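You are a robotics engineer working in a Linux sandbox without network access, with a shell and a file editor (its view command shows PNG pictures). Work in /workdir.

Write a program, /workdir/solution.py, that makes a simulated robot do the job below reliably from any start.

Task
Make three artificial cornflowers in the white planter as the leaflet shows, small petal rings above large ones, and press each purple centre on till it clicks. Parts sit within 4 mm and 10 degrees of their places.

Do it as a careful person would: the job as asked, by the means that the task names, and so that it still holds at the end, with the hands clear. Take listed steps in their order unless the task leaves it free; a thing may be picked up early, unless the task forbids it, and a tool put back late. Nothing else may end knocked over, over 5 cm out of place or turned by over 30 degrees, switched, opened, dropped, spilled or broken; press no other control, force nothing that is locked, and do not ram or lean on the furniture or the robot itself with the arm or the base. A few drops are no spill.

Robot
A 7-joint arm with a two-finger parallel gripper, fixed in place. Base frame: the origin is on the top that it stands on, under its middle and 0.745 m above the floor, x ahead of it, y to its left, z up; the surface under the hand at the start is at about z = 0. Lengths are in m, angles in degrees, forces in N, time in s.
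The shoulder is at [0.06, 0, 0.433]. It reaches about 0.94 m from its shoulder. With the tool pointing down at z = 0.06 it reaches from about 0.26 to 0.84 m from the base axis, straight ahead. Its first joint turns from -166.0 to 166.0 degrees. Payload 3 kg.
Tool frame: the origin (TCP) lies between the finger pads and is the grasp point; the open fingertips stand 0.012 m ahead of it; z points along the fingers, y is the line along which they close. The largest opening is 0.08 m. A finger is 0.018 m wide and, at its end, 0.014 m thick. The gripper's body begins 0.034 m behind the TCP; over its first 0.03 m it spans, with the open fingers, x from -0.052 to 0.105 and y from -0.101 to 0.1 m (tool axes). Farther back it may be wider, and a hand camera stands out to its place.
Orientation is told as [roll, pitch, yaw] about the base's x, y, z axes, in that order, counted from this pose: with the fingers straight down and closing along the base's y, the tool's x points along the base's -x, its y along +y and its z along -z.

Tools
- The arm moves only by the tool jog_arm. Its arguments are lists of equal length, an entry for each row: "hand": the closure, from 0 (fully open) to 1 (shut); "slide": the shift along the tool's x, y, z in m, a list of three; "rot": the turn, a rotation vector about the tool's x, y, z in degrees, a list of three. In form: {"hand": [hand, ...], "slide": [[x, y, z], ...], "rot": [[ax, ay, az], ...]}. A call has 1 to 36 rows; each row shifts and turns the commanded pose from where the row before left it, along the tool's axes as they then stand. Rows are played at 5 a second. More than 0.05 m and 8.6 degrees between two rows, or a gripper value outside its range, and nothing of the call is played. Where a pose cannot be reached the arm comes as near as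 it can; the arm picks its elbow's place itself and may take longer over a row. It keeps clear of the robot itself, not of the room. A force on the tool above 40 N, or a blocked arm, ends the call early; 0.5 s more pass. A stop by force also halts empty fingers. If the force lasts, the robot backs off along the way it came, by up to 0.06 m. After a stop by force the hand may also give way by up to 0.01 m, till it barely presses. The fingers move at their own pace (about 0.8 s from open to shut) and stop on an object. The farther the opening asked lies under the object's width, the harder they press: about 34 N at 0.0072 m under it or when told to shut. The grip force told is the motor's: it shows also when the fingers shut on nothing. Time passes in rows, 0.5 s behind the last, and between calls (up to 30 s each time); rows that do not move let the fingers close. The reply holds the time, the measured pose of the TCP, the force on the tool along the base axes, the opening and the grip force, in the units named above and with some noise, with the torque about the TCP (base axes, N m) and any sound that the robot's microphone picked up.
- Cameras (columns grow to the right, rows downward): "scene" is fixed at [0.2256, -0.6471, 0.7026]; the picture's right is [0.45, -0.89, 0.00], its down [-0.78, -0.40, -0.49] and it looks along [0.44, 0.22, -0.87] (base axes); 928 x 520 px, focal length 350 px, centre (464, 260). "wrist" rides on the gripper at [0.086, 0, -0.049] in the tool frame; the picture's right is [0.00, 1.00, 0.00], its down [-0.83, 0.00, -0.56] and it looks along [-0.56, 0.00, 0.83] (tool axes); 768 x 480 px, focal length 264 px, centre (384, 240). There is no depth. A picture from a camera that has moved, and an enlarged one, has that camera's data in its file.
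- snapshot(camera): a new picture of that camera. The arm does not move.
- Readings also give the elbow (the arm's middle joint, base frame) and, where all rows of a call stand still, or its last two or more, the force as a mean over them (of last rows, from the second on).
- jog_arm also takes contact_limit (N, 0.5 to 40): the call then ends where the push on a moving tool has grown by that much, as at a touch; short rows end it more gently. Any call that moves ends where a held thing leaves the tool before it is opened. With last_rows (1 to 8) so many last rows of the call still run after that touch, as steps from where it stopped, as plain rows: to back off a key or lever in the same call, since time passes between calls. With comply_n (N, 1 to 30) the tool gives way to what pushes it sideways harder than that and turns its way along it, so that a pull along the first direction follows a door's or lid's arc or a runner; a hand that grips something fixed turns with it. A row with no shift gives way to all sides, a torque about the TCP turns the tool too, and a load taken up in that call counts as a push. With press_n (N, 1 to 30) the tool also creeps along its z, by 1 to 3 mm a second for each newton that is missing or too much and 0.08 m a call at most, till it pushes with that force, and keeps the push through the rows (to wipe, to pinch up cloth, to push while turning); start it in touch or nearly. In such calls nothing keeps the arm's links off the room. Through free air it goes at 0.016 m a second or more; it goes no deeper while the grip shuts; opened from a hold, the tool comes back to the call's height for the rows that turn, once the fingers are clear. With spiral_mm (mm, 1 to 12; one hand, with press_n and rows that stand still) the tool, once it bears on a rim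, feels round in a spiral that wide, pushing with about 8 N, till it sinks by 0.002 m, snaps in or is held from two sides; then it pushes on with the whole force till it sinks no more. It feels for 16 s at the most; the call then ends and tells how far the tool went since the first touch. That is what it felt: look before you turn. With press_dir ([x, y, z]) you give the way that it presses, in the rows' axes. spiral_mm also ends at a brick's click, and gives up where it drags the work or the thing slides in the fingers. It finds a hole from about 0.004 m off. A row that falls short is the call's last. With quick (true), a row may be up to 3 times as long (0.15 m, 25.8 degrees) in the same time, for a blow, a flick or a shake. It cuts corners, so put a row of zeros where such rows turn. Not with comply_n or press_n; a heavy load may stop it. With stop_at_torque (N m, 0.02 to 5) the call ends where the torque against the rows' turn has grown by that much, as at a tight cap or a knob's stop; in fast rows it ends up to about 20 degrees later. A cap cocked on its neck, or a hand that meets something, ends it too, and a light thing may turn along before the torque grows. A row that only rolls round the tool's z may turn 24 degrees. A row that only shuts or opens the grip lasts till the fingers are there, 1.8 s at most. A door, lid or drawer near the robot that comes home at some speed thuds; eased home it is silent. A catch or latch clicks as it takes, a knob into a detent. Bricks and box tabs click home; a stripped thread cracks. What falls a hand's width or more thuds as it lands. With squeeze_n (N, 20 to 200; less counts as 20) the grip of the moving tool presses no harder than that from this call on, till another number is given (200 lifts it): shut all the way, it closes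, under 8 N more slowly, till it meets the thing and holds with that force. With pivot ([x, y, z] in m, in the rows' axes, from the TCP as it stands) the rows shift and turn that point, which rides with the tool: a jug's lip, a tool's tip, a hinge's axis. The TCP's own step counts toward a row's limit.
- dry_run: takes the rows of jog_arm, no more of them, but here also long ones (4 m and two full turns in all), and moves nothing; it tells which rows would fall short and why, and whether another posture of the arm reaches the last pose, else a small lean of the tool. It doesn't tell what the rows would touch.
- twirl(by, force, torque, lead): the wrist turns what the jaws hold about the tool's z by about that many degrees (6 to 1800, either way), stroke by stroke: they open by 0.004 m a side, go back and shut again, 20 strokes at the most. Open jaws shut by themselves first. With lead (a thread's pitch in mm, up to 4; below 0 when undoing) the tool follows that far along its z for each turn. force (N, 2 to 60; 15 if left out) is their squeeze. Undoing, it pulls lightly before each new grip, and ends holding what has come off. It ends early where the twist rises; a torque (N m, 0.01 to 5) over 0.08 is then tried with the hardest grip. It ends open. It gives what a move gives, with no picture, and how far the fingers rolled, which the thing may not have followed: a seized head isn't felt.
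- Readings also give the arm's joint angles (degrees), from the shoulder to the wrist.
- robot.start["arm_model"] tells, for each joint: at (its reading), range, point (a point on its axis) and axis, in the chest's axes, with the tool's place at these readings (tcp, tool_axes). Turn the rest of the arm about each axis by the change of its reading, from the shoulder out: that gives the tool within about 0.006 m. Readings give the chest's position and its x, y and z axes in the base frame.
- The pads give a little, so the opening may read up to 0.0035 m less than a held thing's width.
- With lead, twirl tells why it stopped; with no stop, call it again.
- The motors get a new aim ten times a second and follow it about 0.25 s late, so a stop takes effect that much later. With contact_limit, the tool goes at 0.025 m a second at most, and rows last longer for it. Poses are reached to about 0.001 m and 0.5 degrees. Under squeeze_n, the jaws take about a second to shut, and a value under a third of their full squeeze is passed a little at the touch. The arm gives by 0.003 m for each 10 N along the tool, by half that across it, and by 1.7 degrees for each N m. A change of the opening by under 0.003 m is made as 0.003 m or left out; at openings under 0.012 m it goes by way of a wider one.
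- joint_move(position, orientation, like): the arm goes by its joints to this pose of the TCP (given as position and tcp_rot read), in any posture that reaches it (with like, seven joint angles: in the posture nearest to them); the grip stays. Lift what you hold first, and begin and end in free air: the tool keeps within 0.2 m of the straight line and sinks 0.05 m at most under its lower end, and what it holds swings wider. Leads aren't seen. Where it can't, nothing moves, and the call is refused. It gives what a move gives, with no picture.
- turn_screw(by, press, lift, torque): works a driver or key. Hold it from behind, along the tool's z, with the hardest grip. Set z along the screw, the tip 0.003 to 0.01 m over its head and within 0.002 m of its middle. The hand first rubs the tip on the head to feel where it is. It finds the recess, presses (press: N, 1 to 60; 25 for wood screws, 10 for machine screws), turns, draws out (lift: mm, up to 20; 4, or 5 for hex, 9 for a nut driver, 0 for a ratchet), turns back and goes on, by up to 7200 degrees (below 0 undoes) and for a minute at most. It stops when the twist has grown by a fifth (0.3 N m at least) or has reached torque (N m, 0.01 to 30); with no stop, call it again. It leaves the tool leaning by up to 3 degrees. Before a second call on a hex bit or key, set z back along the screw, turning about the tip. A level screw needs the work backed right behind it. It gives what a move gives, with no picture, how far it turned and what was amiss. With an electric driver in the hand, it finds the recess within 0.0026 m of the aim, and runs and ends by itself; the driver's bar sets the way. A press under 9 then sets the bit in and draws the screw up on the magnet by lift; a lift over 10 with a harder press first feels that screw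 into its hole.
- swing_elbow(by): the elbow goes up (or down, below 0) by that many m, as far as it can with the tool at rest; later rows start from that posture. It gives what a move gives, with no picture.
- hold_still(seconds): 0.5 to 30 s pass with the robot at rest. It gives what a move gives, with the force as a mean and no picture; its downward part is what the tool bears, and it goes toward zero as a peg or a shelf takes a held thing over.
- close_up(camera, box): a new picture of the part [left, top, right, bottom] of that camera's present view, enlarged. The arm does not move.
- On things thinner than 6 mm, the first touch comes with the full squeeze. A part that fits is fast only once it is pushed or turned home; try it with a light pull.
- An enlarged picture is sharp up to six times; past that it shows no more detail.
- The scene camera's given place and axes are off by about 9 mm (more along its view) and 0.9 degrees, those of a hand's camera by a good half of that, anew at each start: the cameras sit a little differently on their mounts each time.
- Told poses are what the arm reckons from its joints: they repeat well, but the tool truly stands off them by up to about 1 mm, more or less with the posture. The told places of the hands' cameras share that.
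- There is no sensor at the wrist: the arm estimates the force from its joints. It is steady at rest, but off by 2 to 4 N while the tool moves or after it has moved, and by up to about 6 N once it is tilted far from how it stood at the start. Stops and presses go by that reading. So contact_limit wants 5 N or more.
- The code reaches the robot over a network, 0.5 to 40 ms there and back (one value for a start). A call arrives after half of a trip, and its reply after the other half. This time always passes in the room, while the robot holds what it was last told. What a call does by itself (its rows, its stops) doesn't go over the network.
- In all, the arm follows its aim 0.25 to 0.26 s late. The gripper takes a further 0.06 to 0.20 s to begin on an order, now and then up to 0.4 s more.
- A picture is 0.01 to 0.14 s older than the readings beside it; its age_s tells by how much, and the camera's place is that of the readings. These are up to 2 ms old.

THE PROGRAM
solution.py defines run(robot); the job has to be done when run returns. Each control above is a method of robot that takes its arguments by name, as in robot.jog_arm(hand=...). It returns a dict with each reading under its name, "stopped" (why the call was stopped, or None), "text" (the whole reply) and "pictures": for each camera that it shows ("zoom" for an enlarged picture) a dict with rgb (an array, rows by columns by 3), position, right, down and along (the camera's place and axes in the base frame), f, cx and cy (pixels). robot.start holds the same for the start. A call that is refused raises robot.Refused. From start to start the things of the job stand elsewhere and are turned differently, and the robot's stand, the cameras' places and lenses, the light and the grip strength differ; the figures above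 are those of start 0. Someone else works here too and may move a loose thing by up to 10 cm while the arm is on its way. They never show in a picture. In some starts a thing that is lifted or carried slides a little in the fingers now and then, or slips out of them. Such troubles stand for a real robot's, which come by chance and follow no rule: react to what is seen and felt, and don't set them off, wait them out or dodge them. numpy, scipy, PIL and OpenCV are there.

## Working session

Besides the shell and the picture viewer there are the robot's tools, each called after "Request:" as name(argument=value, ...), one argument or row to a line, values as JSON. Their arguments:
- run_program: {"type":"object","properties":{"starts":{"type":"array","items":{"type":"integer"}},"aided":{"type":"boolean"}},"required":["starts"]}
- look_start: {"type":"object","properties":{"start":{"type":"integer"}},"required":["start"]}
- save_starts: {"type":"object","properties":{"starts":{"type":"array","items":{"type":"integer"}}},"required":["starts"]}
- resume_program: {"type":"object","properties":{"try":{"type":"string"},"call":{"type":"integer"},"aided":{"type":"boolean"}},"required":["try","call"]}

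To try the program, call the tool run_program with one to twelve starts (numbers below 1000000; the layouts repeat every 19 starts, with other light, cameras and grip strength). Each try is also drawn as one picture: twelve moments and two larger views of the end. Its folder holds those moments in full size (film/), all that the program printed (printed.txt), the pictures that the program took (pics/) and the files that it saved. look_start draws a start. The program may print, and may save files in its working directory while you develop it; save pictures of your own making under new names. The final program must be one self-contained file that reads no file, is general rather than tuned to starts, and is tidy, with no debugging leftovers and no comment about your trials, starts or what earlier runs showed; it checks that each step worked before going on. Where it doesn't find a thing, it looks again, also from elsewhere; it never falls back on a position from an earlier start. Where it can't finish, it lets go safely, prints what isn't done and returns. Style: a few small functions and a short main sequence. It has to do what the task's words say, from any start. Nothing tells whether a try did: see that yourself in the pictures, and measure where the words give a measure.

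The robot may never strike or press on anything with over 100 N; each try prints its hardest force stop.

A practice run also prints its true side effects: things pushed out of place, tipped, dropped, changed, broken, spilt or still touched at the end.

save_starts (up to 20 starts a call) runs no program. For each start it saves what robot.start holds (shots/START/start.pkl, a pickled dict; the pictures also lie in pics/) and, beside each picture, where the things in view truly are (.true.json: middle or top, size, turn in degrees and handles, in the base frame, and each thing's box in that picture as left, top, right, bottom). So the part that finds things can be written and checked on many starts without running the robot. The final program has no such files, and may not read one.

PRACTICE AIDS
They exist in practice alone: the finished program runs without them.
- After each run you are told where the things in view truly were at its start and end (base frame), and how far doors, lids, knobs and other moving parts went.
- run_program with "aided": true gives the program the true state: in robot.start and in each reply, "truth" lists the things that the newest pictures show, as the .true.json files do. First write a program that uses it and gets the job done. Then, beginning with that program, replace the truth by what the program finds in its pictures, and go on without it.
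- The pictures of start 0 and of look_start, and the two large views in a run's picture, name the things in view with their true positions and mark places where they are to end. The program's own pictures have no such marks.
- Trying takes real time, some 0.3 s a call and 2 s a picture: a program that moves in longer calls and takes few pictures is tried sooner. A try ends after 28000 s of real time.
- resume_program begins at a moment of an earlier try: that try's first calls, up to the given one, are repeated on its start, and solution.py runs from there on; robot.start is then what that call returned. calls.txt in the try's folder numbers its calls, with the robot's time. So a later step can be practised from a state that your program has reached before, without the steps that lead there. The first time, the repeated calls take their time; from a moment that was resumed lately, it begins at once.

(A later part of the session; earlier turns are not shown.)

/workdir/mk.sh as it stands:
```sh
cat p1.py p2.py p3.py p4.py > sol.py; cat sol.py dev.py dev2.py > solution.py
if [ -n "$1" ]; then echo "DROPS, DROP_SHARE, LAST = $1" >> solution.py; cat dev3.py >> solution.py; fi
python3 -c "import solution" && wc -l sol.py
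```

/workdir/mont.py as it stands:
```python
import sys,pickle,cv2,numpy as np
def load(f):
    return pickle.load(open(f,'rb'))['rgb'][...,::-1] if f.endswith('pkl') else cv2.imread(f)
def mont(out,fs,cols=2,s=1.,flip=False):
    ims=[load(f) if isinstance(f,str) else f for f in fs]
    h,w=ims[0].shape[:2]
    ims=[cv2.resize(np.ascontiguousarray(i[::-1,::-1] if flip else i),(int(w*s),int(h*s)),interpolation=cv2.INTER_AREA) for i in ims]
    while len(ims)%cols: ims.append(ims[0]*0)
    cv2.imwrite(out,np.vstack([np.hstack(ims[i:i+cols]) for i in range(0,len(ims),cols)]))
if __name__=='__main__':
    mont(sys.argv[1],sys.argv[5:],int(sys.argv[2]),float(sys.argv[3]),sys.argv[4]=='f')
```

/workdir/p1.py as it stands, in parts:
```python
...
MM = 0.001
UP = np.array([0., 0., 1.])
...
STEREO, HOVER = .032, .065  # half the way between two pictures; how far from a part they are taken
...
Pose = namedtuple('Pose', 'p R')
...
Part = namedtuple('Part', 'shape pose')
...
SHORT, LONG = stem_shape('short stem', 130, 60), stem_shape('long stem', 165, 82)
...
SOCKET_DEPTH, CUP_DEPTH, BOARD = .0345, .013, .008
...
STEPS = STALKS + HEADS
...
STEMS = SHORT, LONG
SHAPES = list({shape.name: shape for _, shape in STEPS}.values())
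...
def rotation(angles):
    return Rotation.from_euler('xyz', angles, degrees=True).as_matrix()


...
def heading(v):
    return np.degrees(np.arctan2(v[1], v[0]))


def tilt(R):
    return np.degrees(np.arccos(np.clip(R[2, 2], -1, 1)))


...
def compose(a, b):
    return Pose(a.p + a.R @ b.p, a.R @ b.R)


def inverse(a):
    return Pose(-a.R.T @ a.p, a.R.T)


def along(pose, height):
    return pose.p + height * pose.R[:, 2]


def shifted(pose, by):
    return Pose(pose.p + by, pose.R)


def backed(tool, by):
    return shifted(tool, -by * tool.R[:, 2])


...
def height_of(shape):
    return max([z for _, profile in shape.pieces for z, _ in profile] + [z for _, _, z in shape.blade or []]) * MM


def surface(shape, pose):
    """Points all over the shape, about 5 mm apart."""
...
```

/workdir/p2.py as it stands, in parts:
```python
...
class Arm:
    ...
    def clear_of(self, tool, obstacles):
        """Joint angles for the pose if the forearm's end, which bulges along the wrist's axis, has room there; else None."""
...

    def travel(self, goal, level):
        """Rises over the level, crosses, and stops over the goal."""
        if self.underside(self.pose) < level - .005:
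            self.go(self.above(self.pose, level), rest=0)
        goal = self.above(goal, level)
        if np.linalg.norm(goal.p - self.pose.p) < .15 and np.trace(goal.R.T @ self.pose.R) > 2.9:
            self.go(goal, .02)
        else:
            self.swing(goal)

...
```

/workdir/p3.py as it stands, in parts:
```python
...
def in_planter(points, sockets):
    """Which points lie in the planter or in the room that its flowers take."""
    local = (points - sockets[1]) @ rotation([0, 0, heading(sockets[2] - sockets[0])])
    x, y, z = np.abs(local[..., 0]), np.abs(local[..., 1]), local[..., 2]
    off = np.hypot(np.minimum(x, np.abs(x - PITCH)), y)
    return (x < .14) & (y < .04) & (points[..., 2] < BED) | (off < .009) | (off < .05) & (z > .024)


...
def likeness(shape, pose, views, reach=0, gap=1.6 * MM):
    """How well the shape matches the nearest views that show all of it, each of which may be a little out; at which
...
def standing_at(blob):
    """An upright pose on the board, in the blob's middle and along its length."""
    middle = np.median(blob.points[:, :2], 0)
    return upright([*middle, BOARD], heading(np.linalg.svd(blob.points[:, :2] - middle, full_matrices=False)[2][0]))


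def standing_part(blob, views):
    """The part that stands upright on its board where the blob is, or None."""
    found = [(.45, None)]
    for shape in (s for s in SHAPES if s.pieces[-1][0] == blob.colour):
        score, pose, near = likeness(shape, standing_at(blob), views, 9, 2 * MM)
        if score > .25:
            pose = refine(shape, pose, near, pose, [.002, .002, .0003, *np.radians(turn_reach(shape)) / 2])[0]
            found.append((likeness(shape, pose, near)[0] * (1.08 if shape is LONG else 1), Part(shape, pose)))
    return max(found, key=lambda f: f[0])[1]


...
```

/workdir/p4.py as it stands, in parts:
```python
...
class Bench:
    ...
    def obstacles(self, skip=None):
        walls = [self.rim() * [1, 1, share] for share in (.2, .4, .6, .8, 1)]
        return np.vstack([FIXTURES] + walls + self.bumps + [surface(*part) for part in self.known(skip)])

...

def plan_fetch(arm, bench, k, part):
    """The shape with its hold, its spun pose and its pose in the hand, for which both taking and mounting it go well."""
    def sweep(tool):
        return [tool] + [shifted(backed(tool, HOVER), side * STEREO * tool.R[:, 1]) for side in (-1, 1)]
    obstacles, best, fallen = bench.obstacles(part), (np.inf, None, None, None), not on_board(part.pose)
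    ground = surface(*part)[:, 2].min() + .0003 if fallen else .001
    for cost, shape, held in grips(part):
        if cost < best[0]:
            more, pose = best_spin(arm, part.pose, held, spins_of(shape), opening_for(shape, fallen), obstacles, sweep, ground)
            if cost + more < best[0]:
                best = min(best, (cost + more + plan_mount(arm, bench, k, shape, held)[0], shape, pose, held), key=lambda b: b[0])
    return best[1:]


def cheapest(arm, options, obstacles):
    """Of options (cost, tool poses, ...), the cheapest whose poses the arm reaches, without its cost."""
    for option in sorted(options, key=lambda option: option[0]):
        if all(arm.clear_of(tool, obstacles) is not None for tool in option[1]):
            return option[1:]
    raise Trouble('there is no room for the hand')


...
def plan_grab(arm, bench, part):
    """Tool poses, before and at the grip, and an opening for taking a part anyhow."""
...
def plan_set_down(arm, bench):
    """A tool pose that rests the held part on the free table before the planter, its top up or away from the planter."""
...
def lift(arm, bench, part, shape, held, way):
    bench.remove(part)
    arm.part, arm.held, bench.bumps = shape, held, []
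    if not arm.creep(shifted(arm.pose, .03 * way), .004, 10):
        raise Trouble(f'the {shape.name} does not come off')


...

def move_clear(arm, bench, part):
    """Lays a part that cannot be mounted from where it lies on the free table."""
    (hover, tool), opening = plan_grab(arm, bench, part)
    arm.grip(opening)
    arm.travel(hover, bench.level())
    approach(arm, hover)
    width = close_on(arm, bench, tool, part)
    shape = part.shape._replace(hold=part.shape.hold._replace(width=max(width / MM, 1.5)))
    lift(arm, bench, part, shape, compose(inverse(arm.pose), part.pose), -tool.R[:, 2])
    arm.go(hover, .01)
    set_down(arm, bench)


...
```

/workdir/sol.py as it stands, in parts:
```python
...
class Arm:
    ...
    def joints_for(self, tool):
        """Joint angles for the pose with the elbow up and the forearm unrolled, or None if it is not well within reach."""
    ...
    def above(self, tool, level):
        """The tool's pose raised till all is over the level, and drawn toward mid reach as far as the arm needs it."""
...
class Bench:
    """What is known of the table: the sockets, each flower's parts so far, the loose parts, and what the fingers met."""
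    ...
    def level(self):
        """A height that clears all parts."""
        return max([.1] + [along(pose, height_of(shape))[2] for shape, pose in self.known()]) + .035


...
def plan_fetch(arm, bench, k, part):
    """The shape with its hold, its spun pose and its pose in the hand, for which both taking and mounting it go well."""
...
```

```bash
cd /workdir && cat > t40.py <<'EOF'
from ov import *
import time,sys
class R: start=pickle.load(open('shots/0/start.pkl','rb'))
arm=Arm(R); b=Bench(); b.sockets,P=pickle.load(open('v/bench_016_start37.pk','rb')); S={s.name:s for s in SHAPES}
b.parts=[Part(S[n],Pose(*p)) for n,p in P if 'stem' not in n]; print(b.sockets); print([(p.shape.name,p.pose.p[:2].round(2).tolist()) for p in b.parts])
print(np.array(arm.model['range']))
b.stacks[1].append(LONG); b.stacks[2].append(SHORT)
for yaw in range(0,360,15):
    R_=rotation([0,88,yaw]); pt=Part(SHORT,Pose(np.array([.45,-.49,.005])-.065*R_[:,2],R_)); t0=time.time()
    g,pose,held=plan_fetch(arm,b,0,pt)
    if g:
        tool=compose(pose,inverse(held)); hv=backed(tool,HOVER)
        print(yaw,g.hold.height,tool.R[:,2].round(2),round(heading(-tool.R[:,0])),arm.joints_for(tool).round(),arm.joints_for(arm.above(hv,b.level())) is not None,round(time.time()-t0,1))
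    else: print(yaw,None,round(time.time()-t0,1))
EOF
python3 t40.py
```

```text
[[ 0.3185 -0.3128  0.0545]
 [ 0.4099 -0.3043  0.0543]
 [ 0.5015 -0.2956  0.0542]]
[('large blue ring', [0.76, -0.27]), ('large yellow ring', [0.65, -0.27]), ('leaf pair', [0.08, -0.32]), ('leaf pair', [0.13, -0.38]), ('pink bud ring', [0.69, -0.38]), ('leaf pair', [0.19, -0.32]), ('small yellow ring', [0.77, -0.36]), ('cup', [0.06, -0.44]), ('small blue ring', [0.62, -0.35]), ('cup', [0.13, -0.44]), ('cup', [0.21, -0.44]), ('centre', [0.76, -0.45]), ('centre', [0.69, -0.45]), ('centre', [0.61, -0.45])]
[[-164.  164.]
 [ -99.   99.]
 [-164.  164.]
 [   6.  174.]
 [-164.  164.]
 [ -33.  179.]
 [-209.  119.]]
0 110.0 [ 0. -0. -1.] 180 [-30.  63. -19.  91.  33.  32. 112.] False 3.2
15 110.0 [ 0. -0. -1.] -165 [-43.  59.  -4.  95.   8.  27. 112.] True 2.4
30 110.0 [ 0. -0. -1.] -150 [-47.  57.  -0.  98.  -0.  25. 103.] True 2.3
45 110.0 [-0. -0. -1.] -135 [-47.  56.  -0. 101.  -0.  23.  88.] True 2.0
60 110.0 [ 0. -0. -1.] -120 [-48.  55.  -0. 104.  -0.  21.  72.] True 3.7
75 90.0 [ 0. -0. -1.] -105 [-50.  55.  -0. 103.  -0.  22.  55.] True 4.0
90 90.0 [ 0.  0. -1.] -90 [-50.  55.  -0. 105.  -0.  21.  40.] True 4.1
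105 90.0 [ 0.  0. -1.] -75 [-51.  54.  -0. 105.  -0.  20.  24.] True 3.8
120 90.0 [ 0.  0. -1.] -60 [-51.  54.  -0. 106.  -0.  20.   9.] True 2.8
135 120.0 [-0.12  0.12 -0.98] -45 [-52.  53.  -0. 105.  -2.  32.  -5.] True 3.2
150 100.0 [ 0.  0. -1.] -30 [-53.  53.  -0. 108.  -0.  19. -23.] True 3.2
165 110.0 [ 0.  0. -1.] -15 [-54.  53.  -0. 108.  -0.  19. -39.] True 2.0
180 110.0 [-0.  0. -1.] 0 [-55.  54.  -0. 106.  -0.  20. -55.] True 2.0
195 110.0 [-0.  0. -1.] 15 [-55.  55.  -0. 104.  -0.  21. -70.] True 2.0
210 110.0 [-0.  0. -1.] 30 [-56.  56.  -0. 101.  -0.  23. -86.] True 2.0
225 110.0 [-0.  0. -1.] 45 [ -56.   57.   -0.   98.   -0.   25. -101.] True 2.1
240 110.0 [-0.  0. -1.] 60 [ -55.   58.   -0.   95.   -0.   26. -115.] True 2.0
255 110.0 [-0.  0. -1.] 75 [ -55.   60.   -0.   93.   -0.   28. -130.] True 2.0
270 110.0 [-0. -0. -1.] 90 [ -54.   61.   -0.   90.   -0.   29. -144.] True 2.0
285 110.0 [-0. -0. -1.] 105 [ -53.   61.   -0.   89.   -0.   30. -158.] True 2.1
300 110.0 [-0. -0. -1.] 120 [ -52.   62.   -0.   88.   -0.   30. -172.] True 2.0
315 110.0 [-0. -0. -1.] 135 [ -51.   62.   -0.   88.   -0.   30. -186.] True 2.1
330 110.0 [-0. -0. -1.] 150 [ -50.   62.   -0.   88.   -0.   30. -200.] True 2.2
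345 110.0 [-0. -0. -1.] 165 [ -60.   62.   12.   89.  -21.   31. -202.] True 2.8
```

```bash
cd /workdir && cp p1.py p2.py p3.py p4.py bak/ && python3 - <<'EOF'
import re
def sub(f,a,b):
    s=open(f).read(); assert s.count(a)==1,(f,a,s.count(a)); open(f,'w').write(s.replace(a,b))
sub('p3.py','''    found = [(.45, None)]
    for shape in (s for s in SHAPES if s.pieces[-1][0] == blob.colour):
        score, pose, near = likeness(shape, standing_at(blob), views, 9, 2 * MM)
''','''    found, heights = [(.45, None)], blob.points[:, 2] - BOARD
    for shape in SHAPES:
        if shape.pieces[-1][0] != blob.colour or not heights.min() < height_of(shape) < 3 * heights.max():
            continue
        score, pose, near = likeness(shape, standing_at(blob), views, 9, 2 * MM)
''')
sub('p4.py','''def plan_fetch(arm, bench, k, part):
    """The shape with its hold, its spun pose and its pose in the hand, for which both taking and mounting it go well."""
    def sweep(tool):
        return [tool] + [shifted(backed(tool, HOVER), side * STEREO * tool.R[:, 1]) for side in (-1, 1)]
''','''def plan_fetch(arm, bench, k, part):
    """The shape with its hold, its spun pose and its pose in the hand, for which both taking and mounting it go well."""
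    def sweep(tool):
        return [tool] + [shifted(backed(tool, HOVER), side * STEREO * tool.R[:, 1]) for side in (-1, 1)]
''')
sub('p4.py','''            if cost + more < best[0]:
''','''            if cost + more < best[0] and arm.reaches_over(backed(compose(pose, inverse(held)), HOVER), bench.level()):
''')
sub('p4.py','''def cheapest(arm, options, obstacles):
    """Of options (cost, tool poses, ...), the cheapest whose poses the arm reaches, without its cost."""
    for option in sorted(options, key=lambda option: option[0]):
        if all(arm.clear_of(tool, obstacles) is not None for tool in option[1]):
            return option[1:]
''','''def cheapest(arm, bench, options, obstacles):
    """Of options (cost, tool poses, ...), the cheapest whose poses the arm reaches, without its cost."""
    for _, tools, *rest in sorted(options, key=lambda option: option[0]):
        if all(arm.clear_of(tool, obstacles) is not None for tool in tools) and arm.reaches_over(tools[0], bench.level()):
            return tools, *rest
''')
s=open('p4.py').read().replace('cheapest(arm, options, obstacles)','cheapest(arm, bench, options, obstacles)'); open('p4.py','w').write(s)
sub('p2.py','''    def travel(self, goal, level):
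''','''    def reaches_over(self, tool, level):
        return self.joints_for(self.above(tool, level)) is not None

    def travel(self, goal, level):
''')
sub('p4.py','''    lift(arm, bench, part, shape, compose(inverse(arm.pose), part.pose), -tool.R[:, 2])
''','''    held = compose(inverse(arm.pose), part.pose)
    lift(arm, bench, part, shape, in_line(held) if part.shape in STEMS else held, -tool.R[:, 2])
''')
sub('p4.py','''def move_clear(arm, bench, part):
''','''def in_line(held):
    """Where a stem that lay askew between the fingers is once they have shut."""
    x, y, _ = held.R[:, 2]
    turn = rotation([0, 0, -np.degrees(np.arctan(y / x))])
    return Pose(turn @ held.p * [1, 0, 1], turn @ held.R)


def move_clear(arm, bench, part):
''')
EOF
bash mk.sh; cat > t33.py <<'EOF'
from ov import *
import time,sys,glob
class R: start=pickle.load(open('shots/0/start.pkl','rb'))
arm=Arm(R); b=Bench(); F=sorted(glob.glob('v/bench_*.pk')); b.sockets,P=pickle.load(open(F[int(sys.argv[1])%19],'rb')); S={s.name:s for s in SHAPES}
b.parts=[Part(S[n],Pose(*p)) for n,p in P]
rs=np.random.RandomState(int(sys.argv[1])); im=np.full((560,860,3),255,'u1'); px=lambda p:(int((p[0]+.05)*1000),int((-.1-p[1])*1000))
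O=b.obstacles(); [cv2.circle(im,px(o),1,(90,90,90)) for o in O[O[:,2]<.06]]
def can(pt):
    if plan_fetch(arm,b,k,pt)[1] is not None: return 'd'
    try:
        (_,tool),o=plan_grab(arm,b,pt); arm.part,arm.held=pt.shape,in_line(compose(inverse(tool),pt.pose)); t=plan_set_down(arm,b); r='g'
        q=compose(t,arm.held); arm.part=None; q=Pose(q.p,rotation([0,tilt(q.R),heading(q.R[:,2])]))
        if plan_fetch(arm,b,k,Part(pt.shape,q))[1] is None: r='s'
        cv2.line(im,px(q.p),px(along(q,height_of(sh))),(200,200,200) if r=='g' else (255,0,255),1); cv2.circle(im,px(q.p),2,0,-1)
    except Trouble: r='x' if not arm.part else 'S'
    arm.part=None; return r
for k,sh in STEPS[:3]:
    part=min([p for p in b.parts if p.shape is sh],key=lambda p: np.linalg.norm(p.pose.p - b.sockets[1])); t0=time.time()
    b.parts=[p for p in b.parts if p is not part]; res=''
    while len(res)<12:
        yaw=rs.uniform(0,360); Rr=rotation([0,92,yaw])
        xy=part.pose.p[:2]+rs.uniform(0,1)*(b.sockets[k][:2]+[0,-.06]-part.pose.p[:2])+rs.normal(size=2)*.02
        p=Pose(np.r_[xy,0],Rr); p=shifted(p,-.02*Rr[:,2]); m=along(p,height_of(sh)/2)
        p=shifted(p,((.008 if m[0]<.25 and m[1]<-.23 else 0)-surface(sh,p)[:,2].min())*UP); Q=surface(sh,p)
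        if cKDTree(b.obstacles()).query(Q)[0].min()<.003 or Q[:,1].max()>-.2 or in_planter(Q,b.sockets).any(): continue
        pt=Part(sh,p); r=can(pt)
        res+=r; cv2.line(im,px(p.p),px(along(p,height_of(sh))),dict(d=(0,160,0),g=(255,0,0),x=(0,0,255),s=(255,0,255),S=(0,200,230))[r],2); cv2.circle(im,px(p.p),3,0,-1)
    print(k,sh.name,res,round(time.time()-t0))
    b.stacks[k].append(sh)
cv2.imwrite(f'v/s{sys.argv[1]}.png',im)
EOF
(python3 t33.py 11 > v/o1.txt & python3 t33.py 3 > v/o2.txt; wait); cat v/o1.txt v/o2.txt; python3 -c "
import cv2,numpy as np
cv2.imwrite('v/a.png',np.vstack([cv2.imread('v/s11.png'),cv2.imread('v/s3.png')]))"
```

```text
1260 sol.py
1 long stem dxxdddxxxdgx 30
2 short stem ggdggxgggdgg 69
0 short stem ggxdgddgggxg 56
1 long stem xxxxxdxxgdxd 36
2 short stem gggxxxddggxg 55
0 short stem ddgggggxddxg 49
```

View /workdir/v/a.png

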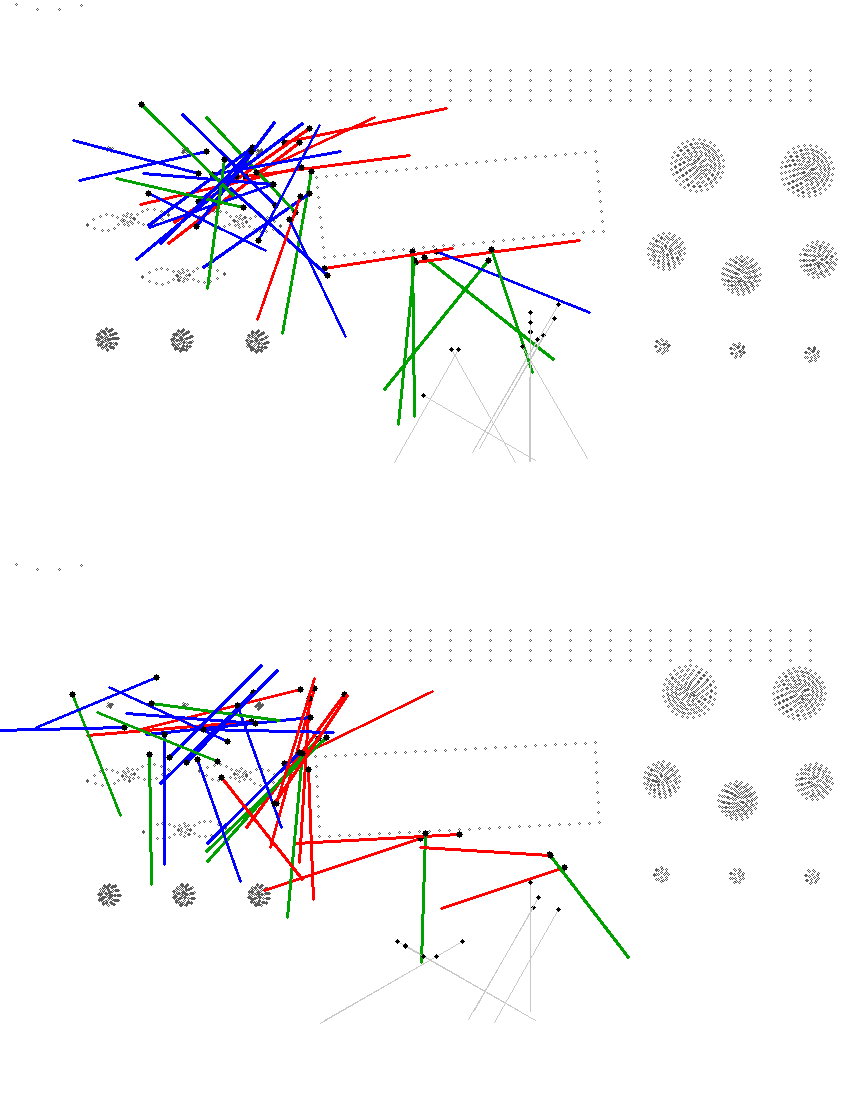

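```bash
cd /workdir && for f in p1 p2 p3 p4; do awk -v f=$f 'length>120{c++} END{print f, c}' $f.py; done; awk 'length>120{print FILENAME":"FNR": "length}' p?.py | wc -l; awk 'length>130{print FILENAME":"FNR": "length}' p?.py | wc -l; python3 -m pyflakes sol.py 2>&1 | head; python3 -m black --version 2>&1 | head -1; python3 --version
```

```text
p1 13
p2 9
p3 10
p4 17
49
13
python3.13: No module named pyflakes
python3.13: No module named black
Python 3.13.15
```

```bash
cd /workdir && awk 'length>120{print FILENAME":"FNR": "$0}' p?.py
```

```text
p1.py:47:     pieces = [('green', [(0, 2.95), (0, 6.17), (hub, 6.17), (hub, 2.95)]), (colour, [(3, 6.1), (rim, radius), (rim, 0)])]
p1.py:53:              [(6, .6, 2.9), (10, 4, 7.9), (15, 6.7, 13.7), (21, 7.9, 19.5), (27, 7.1, 24.3), (34, 4.3, 28.7), (41, .5, 31.6)])
p1.py:54: CUP = Shape('cup', [('green', [(0, 3), (0, 5.9), (3, 8), (6, 9.45), (10, 10.55), (14, 10.8), (19, 10.05), (24, 7.65), (24, 2.42),
p1.py:59: CENTRE = Shape('centre', [('purple', [(0, 2.8), (0, 6.95), (13.5, 6.95), (13.5, 6.3)]), ('purple', [(15, 5.6), (17, 5.6), (17, 0)])],
p1.py:72: NUDGES = np.array([(0, 0, 0), (0, 0, 0), (1.5, 0, 0), (-1.5, 0, 0), (0, 1.5, 0), (0, -1.5, 0), (3, 0, 0), (-3, 0, 0)]) * MM
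p1.py:131:     return [Pose(a.p + s * (b.p - a.p), a.R @ Rotation.from_rotvec(s * turn).as_matrix()) for s in np.arange(1, count + 1) / count]
p1.py:148:                 points += [(r * np.cos(t), r * np.sin(t), z) for t in np.linspace(0, 2 * np.pi, int(r) + 2, endpoint=False)]
p1.py:226:     rows = np.vstack([np.c_[mid + k * run, np.tile([0, 1, 0], (len(mid), 1)), run, np.ones(len(mid))] for k in (-.3, 0, .3)])
p1.py:266:         merit = peak * np.tanh(slope / .15) * np.where(outer[:, None], np.clip(.5 + fall, .1, 1), .6) / (1 + (steps / reach) ** 2)
p1.py:275:         points, out, offset, merit = map(np.concatenate, zip(*[e for v in views for e in edge_offsets(shape, pose, v, reach)]))
p1.py:282:             step = np.linalg.solve((rows.T * weight) @ rows + stiff.T @ stiff, (rows.T * weight) @ offset + stiff.T @ stiff @ back)
p1.py:291:     shifts = grid(*[np.linspace(-r, r, 2 * int(r / (1.5 * MM)) + 1) if r >= 1.5 * MM else [0] for r in reach]) @ guess.R.T
p1.py:293:         guess = max((spun(guess, spin) for spin in range(-90, 90, 5)), key=lambda g: sum(match(shape, g, views, shifts)).max())
p2.py:72:         """Joint angles for the pose if the forearm's end, which bulges along the wrist's axis, has room there; else None."""
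p2.py:81:         """Joint angles for the pose with the elbow up and the forearm unrolled, or None if it is not well within reach."""
p2.py:91:         if np.abs(solved.fun[:12]).max() < .5 and (q > low + 3).all() and (q < high - 2).all() and abs(q[2]) < 28 and q[3] > 31:
p2.py:96:         self.clicked |= any(line.startswith('heard') and ('snap' in line or 'click' in line) for line in reading['text'].split('\n'))
p2.py:97:         if self.part and (reading['width'] < min(.4 * self.part.hold.width * MM, .002) or 'left the tool' in reading['text']):
p2.py:104:         slide, rot = np.round([[s.p, Rotation.from_matrix(s.R).as_rotvec(degrees=True)] for s in steps], 8).swapaxes(0, 1).tolist()
p2.py:107:             self.note(self.robot.jog_arm(hand=[self.closure] * len(rot[rows]), slide=slide[rows], rot=rot[rows], **options))
p2.py:140:             self.note(self.robot.joint_move(position=goal.p.tolist(), orientation=angles.tolist(), like=joints.tolist()))
p2.py:186:         low, high = (size + 264 * (d[:, :2] - margin) / d[:, 2:]).min(0), (size + 264 * (d[:, :2] + margin) / d[:, 2:]).max(0)
p3.py:13:                       [(.11 * np.cos(t), .11 * np.sin(t), z) for t, z in grid(np.arange(0, 6.3, .2), np.arange(0, .4, .03))]])
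p3.py:25:         _, score, _, (i, j) = cv2.minMaxLoc(cv2.matchTemplate(view.sample(light, plane), model.astype('f4'), cv2.TM_CCOEFF_NORMED))
p3.py:47:         yield Pose(view.eye, view.axes), np.array(arm.reading['joint angles']), list(rays), np.reshape(list(rays.values()), (-1, 3))
p3.py:61:         return np.r_[np.concatenate(gaps), mount * np.repeat([25, 15], 3), 50 * joint_errors, np.linalg.norm(row[3:]) - 1]
p3.py:119:             seen = view.sees(cells) & (np.hypot(ray[..., 0], ray[..., 1]) < -1.6 * ray[..., 2]) & (shown[..., -1 if z < BED else -2] > 0)
p3.py:147:     scores = np.array([sum(match(shape, pose, [view], shifts, gap)) / 2 for view in near]).reshape(-1, len(steps), len(steps))
p3.py:179:         maps.append((cv2.GaussianBlur(mask, (0, 0), scale) + 2 * np.exp(-away / 10)) / 3 * np.where(unhidden(view, known), 1, .6).astype('f4'))
p3.py:181:     p, R, best = rng.choice(blob.points, count) - turns.apply(rng.choice(local, count)), turns.as_matrix(), np.full(count, -np.inf)
p3.py:186:         score = np.mean([v.sample(m, points).mean(1) for v, m in zip(views, maps)], 0) + 30 * np.minimum(points[..., 2].min(1), 0)
p3.py:209:     fallen = max((fit(shape, pose, views, [3] * 3, [20, 20, 20 if shape.blade else .5]) for pose in poses), key=lambda f: f.score)
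p4.py:6:     """What is known of the table: the sockets, each flower's parts so far, the loose parts, and what the fingers met."""
p4.py:55:         sides = grid(np.arange(-.14, .141, .01), [-.04, .04], [.004]), grid([-.14, .14], np.arange(-.03, .031, .01), [.004])
p4.py:82:         room = min(clearance(tool, opening, near) for tool in tools) if lowest(tools[0], hand_boxes(opening)) > ground else 0
p4.py:116:     ways = [(abs(more) / 4, hold, hold.pitch + more) for more in (0, 8, -8, 16, 24, 28, 32, 36, 40)] if lean < 8 or shape.blade else []
p4.py:123:                  hold._replace(height=height), side * (lean - less)) for less, height, side in grid(range(-40, 51, 10), heights, (1, -1))]
p4.py:130:     """The shape with its hold, its spun pose and its pose in the hand, for which both taking and mounting it go well."""
p4.py:137:             more, pose = best_spin(arm, part.pose, held, spins_of(shape), opening_for(shape, fallen), obstacles, sweep, ground)
p4.py:139:                 best = min(best, (cost + more + plan_mount(arm, bench, k, shape, held)[0], shape, pose, held), key=lambda b: b[0])
p4.py:146:         if all(arm.clear_of(tool, obstacles) is not None for tool in tools) and arm.reaches_over(tools[0], bench.level()):
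p4.py:152:     """(cost, tool pose) for the ways to get the fingers round a part; a stem goes anywhere, an upturned ring by its hub."""
p4.py:161:         yield abs(pitch) / 30 + abs(height / length - .4), shifted(tool, (bottom - lowest(tool, hand_boxes(0)[:1])) * UP)
p4.py:178:     """A tool pose that rests the held part on the free table before the planter, its top up or away from the planter."""
p4.py:199:         end = backed(Pose(goal.p + goal.R @ [side * .029, 0, .023] - .04 * push, tool_axes([0, pitch, heading(-push) + swing])), .012)
p4.py:341:     reach, turn = ([4, 2, 9], [5, 8, .5]) if hold.width > 20 else ([5] * 3, [8] * 3) if hold.out else ([1.4, 1, 21], [2, 4, .5])
p4.py:388:     arm.travel(facing(arm.above(Pose(seat.p, arm.pose.R if near else tool_axes([0, 0, bench.yaw() + 90])), level), seat.p), level)
p4.py:451:     pose, held = seated(arm, bench, k, CENTRE, len(bench.stacks[k]) - 1), holding(CENTRE.hold, 0, CENTRE.hold.ahead * MM)
p4.py:507:     if persist(arm, bench, 'Finding the parts', look_round) and assemble(arm, bench, STALKS) and assemble(arm, bench, HEADS):
```

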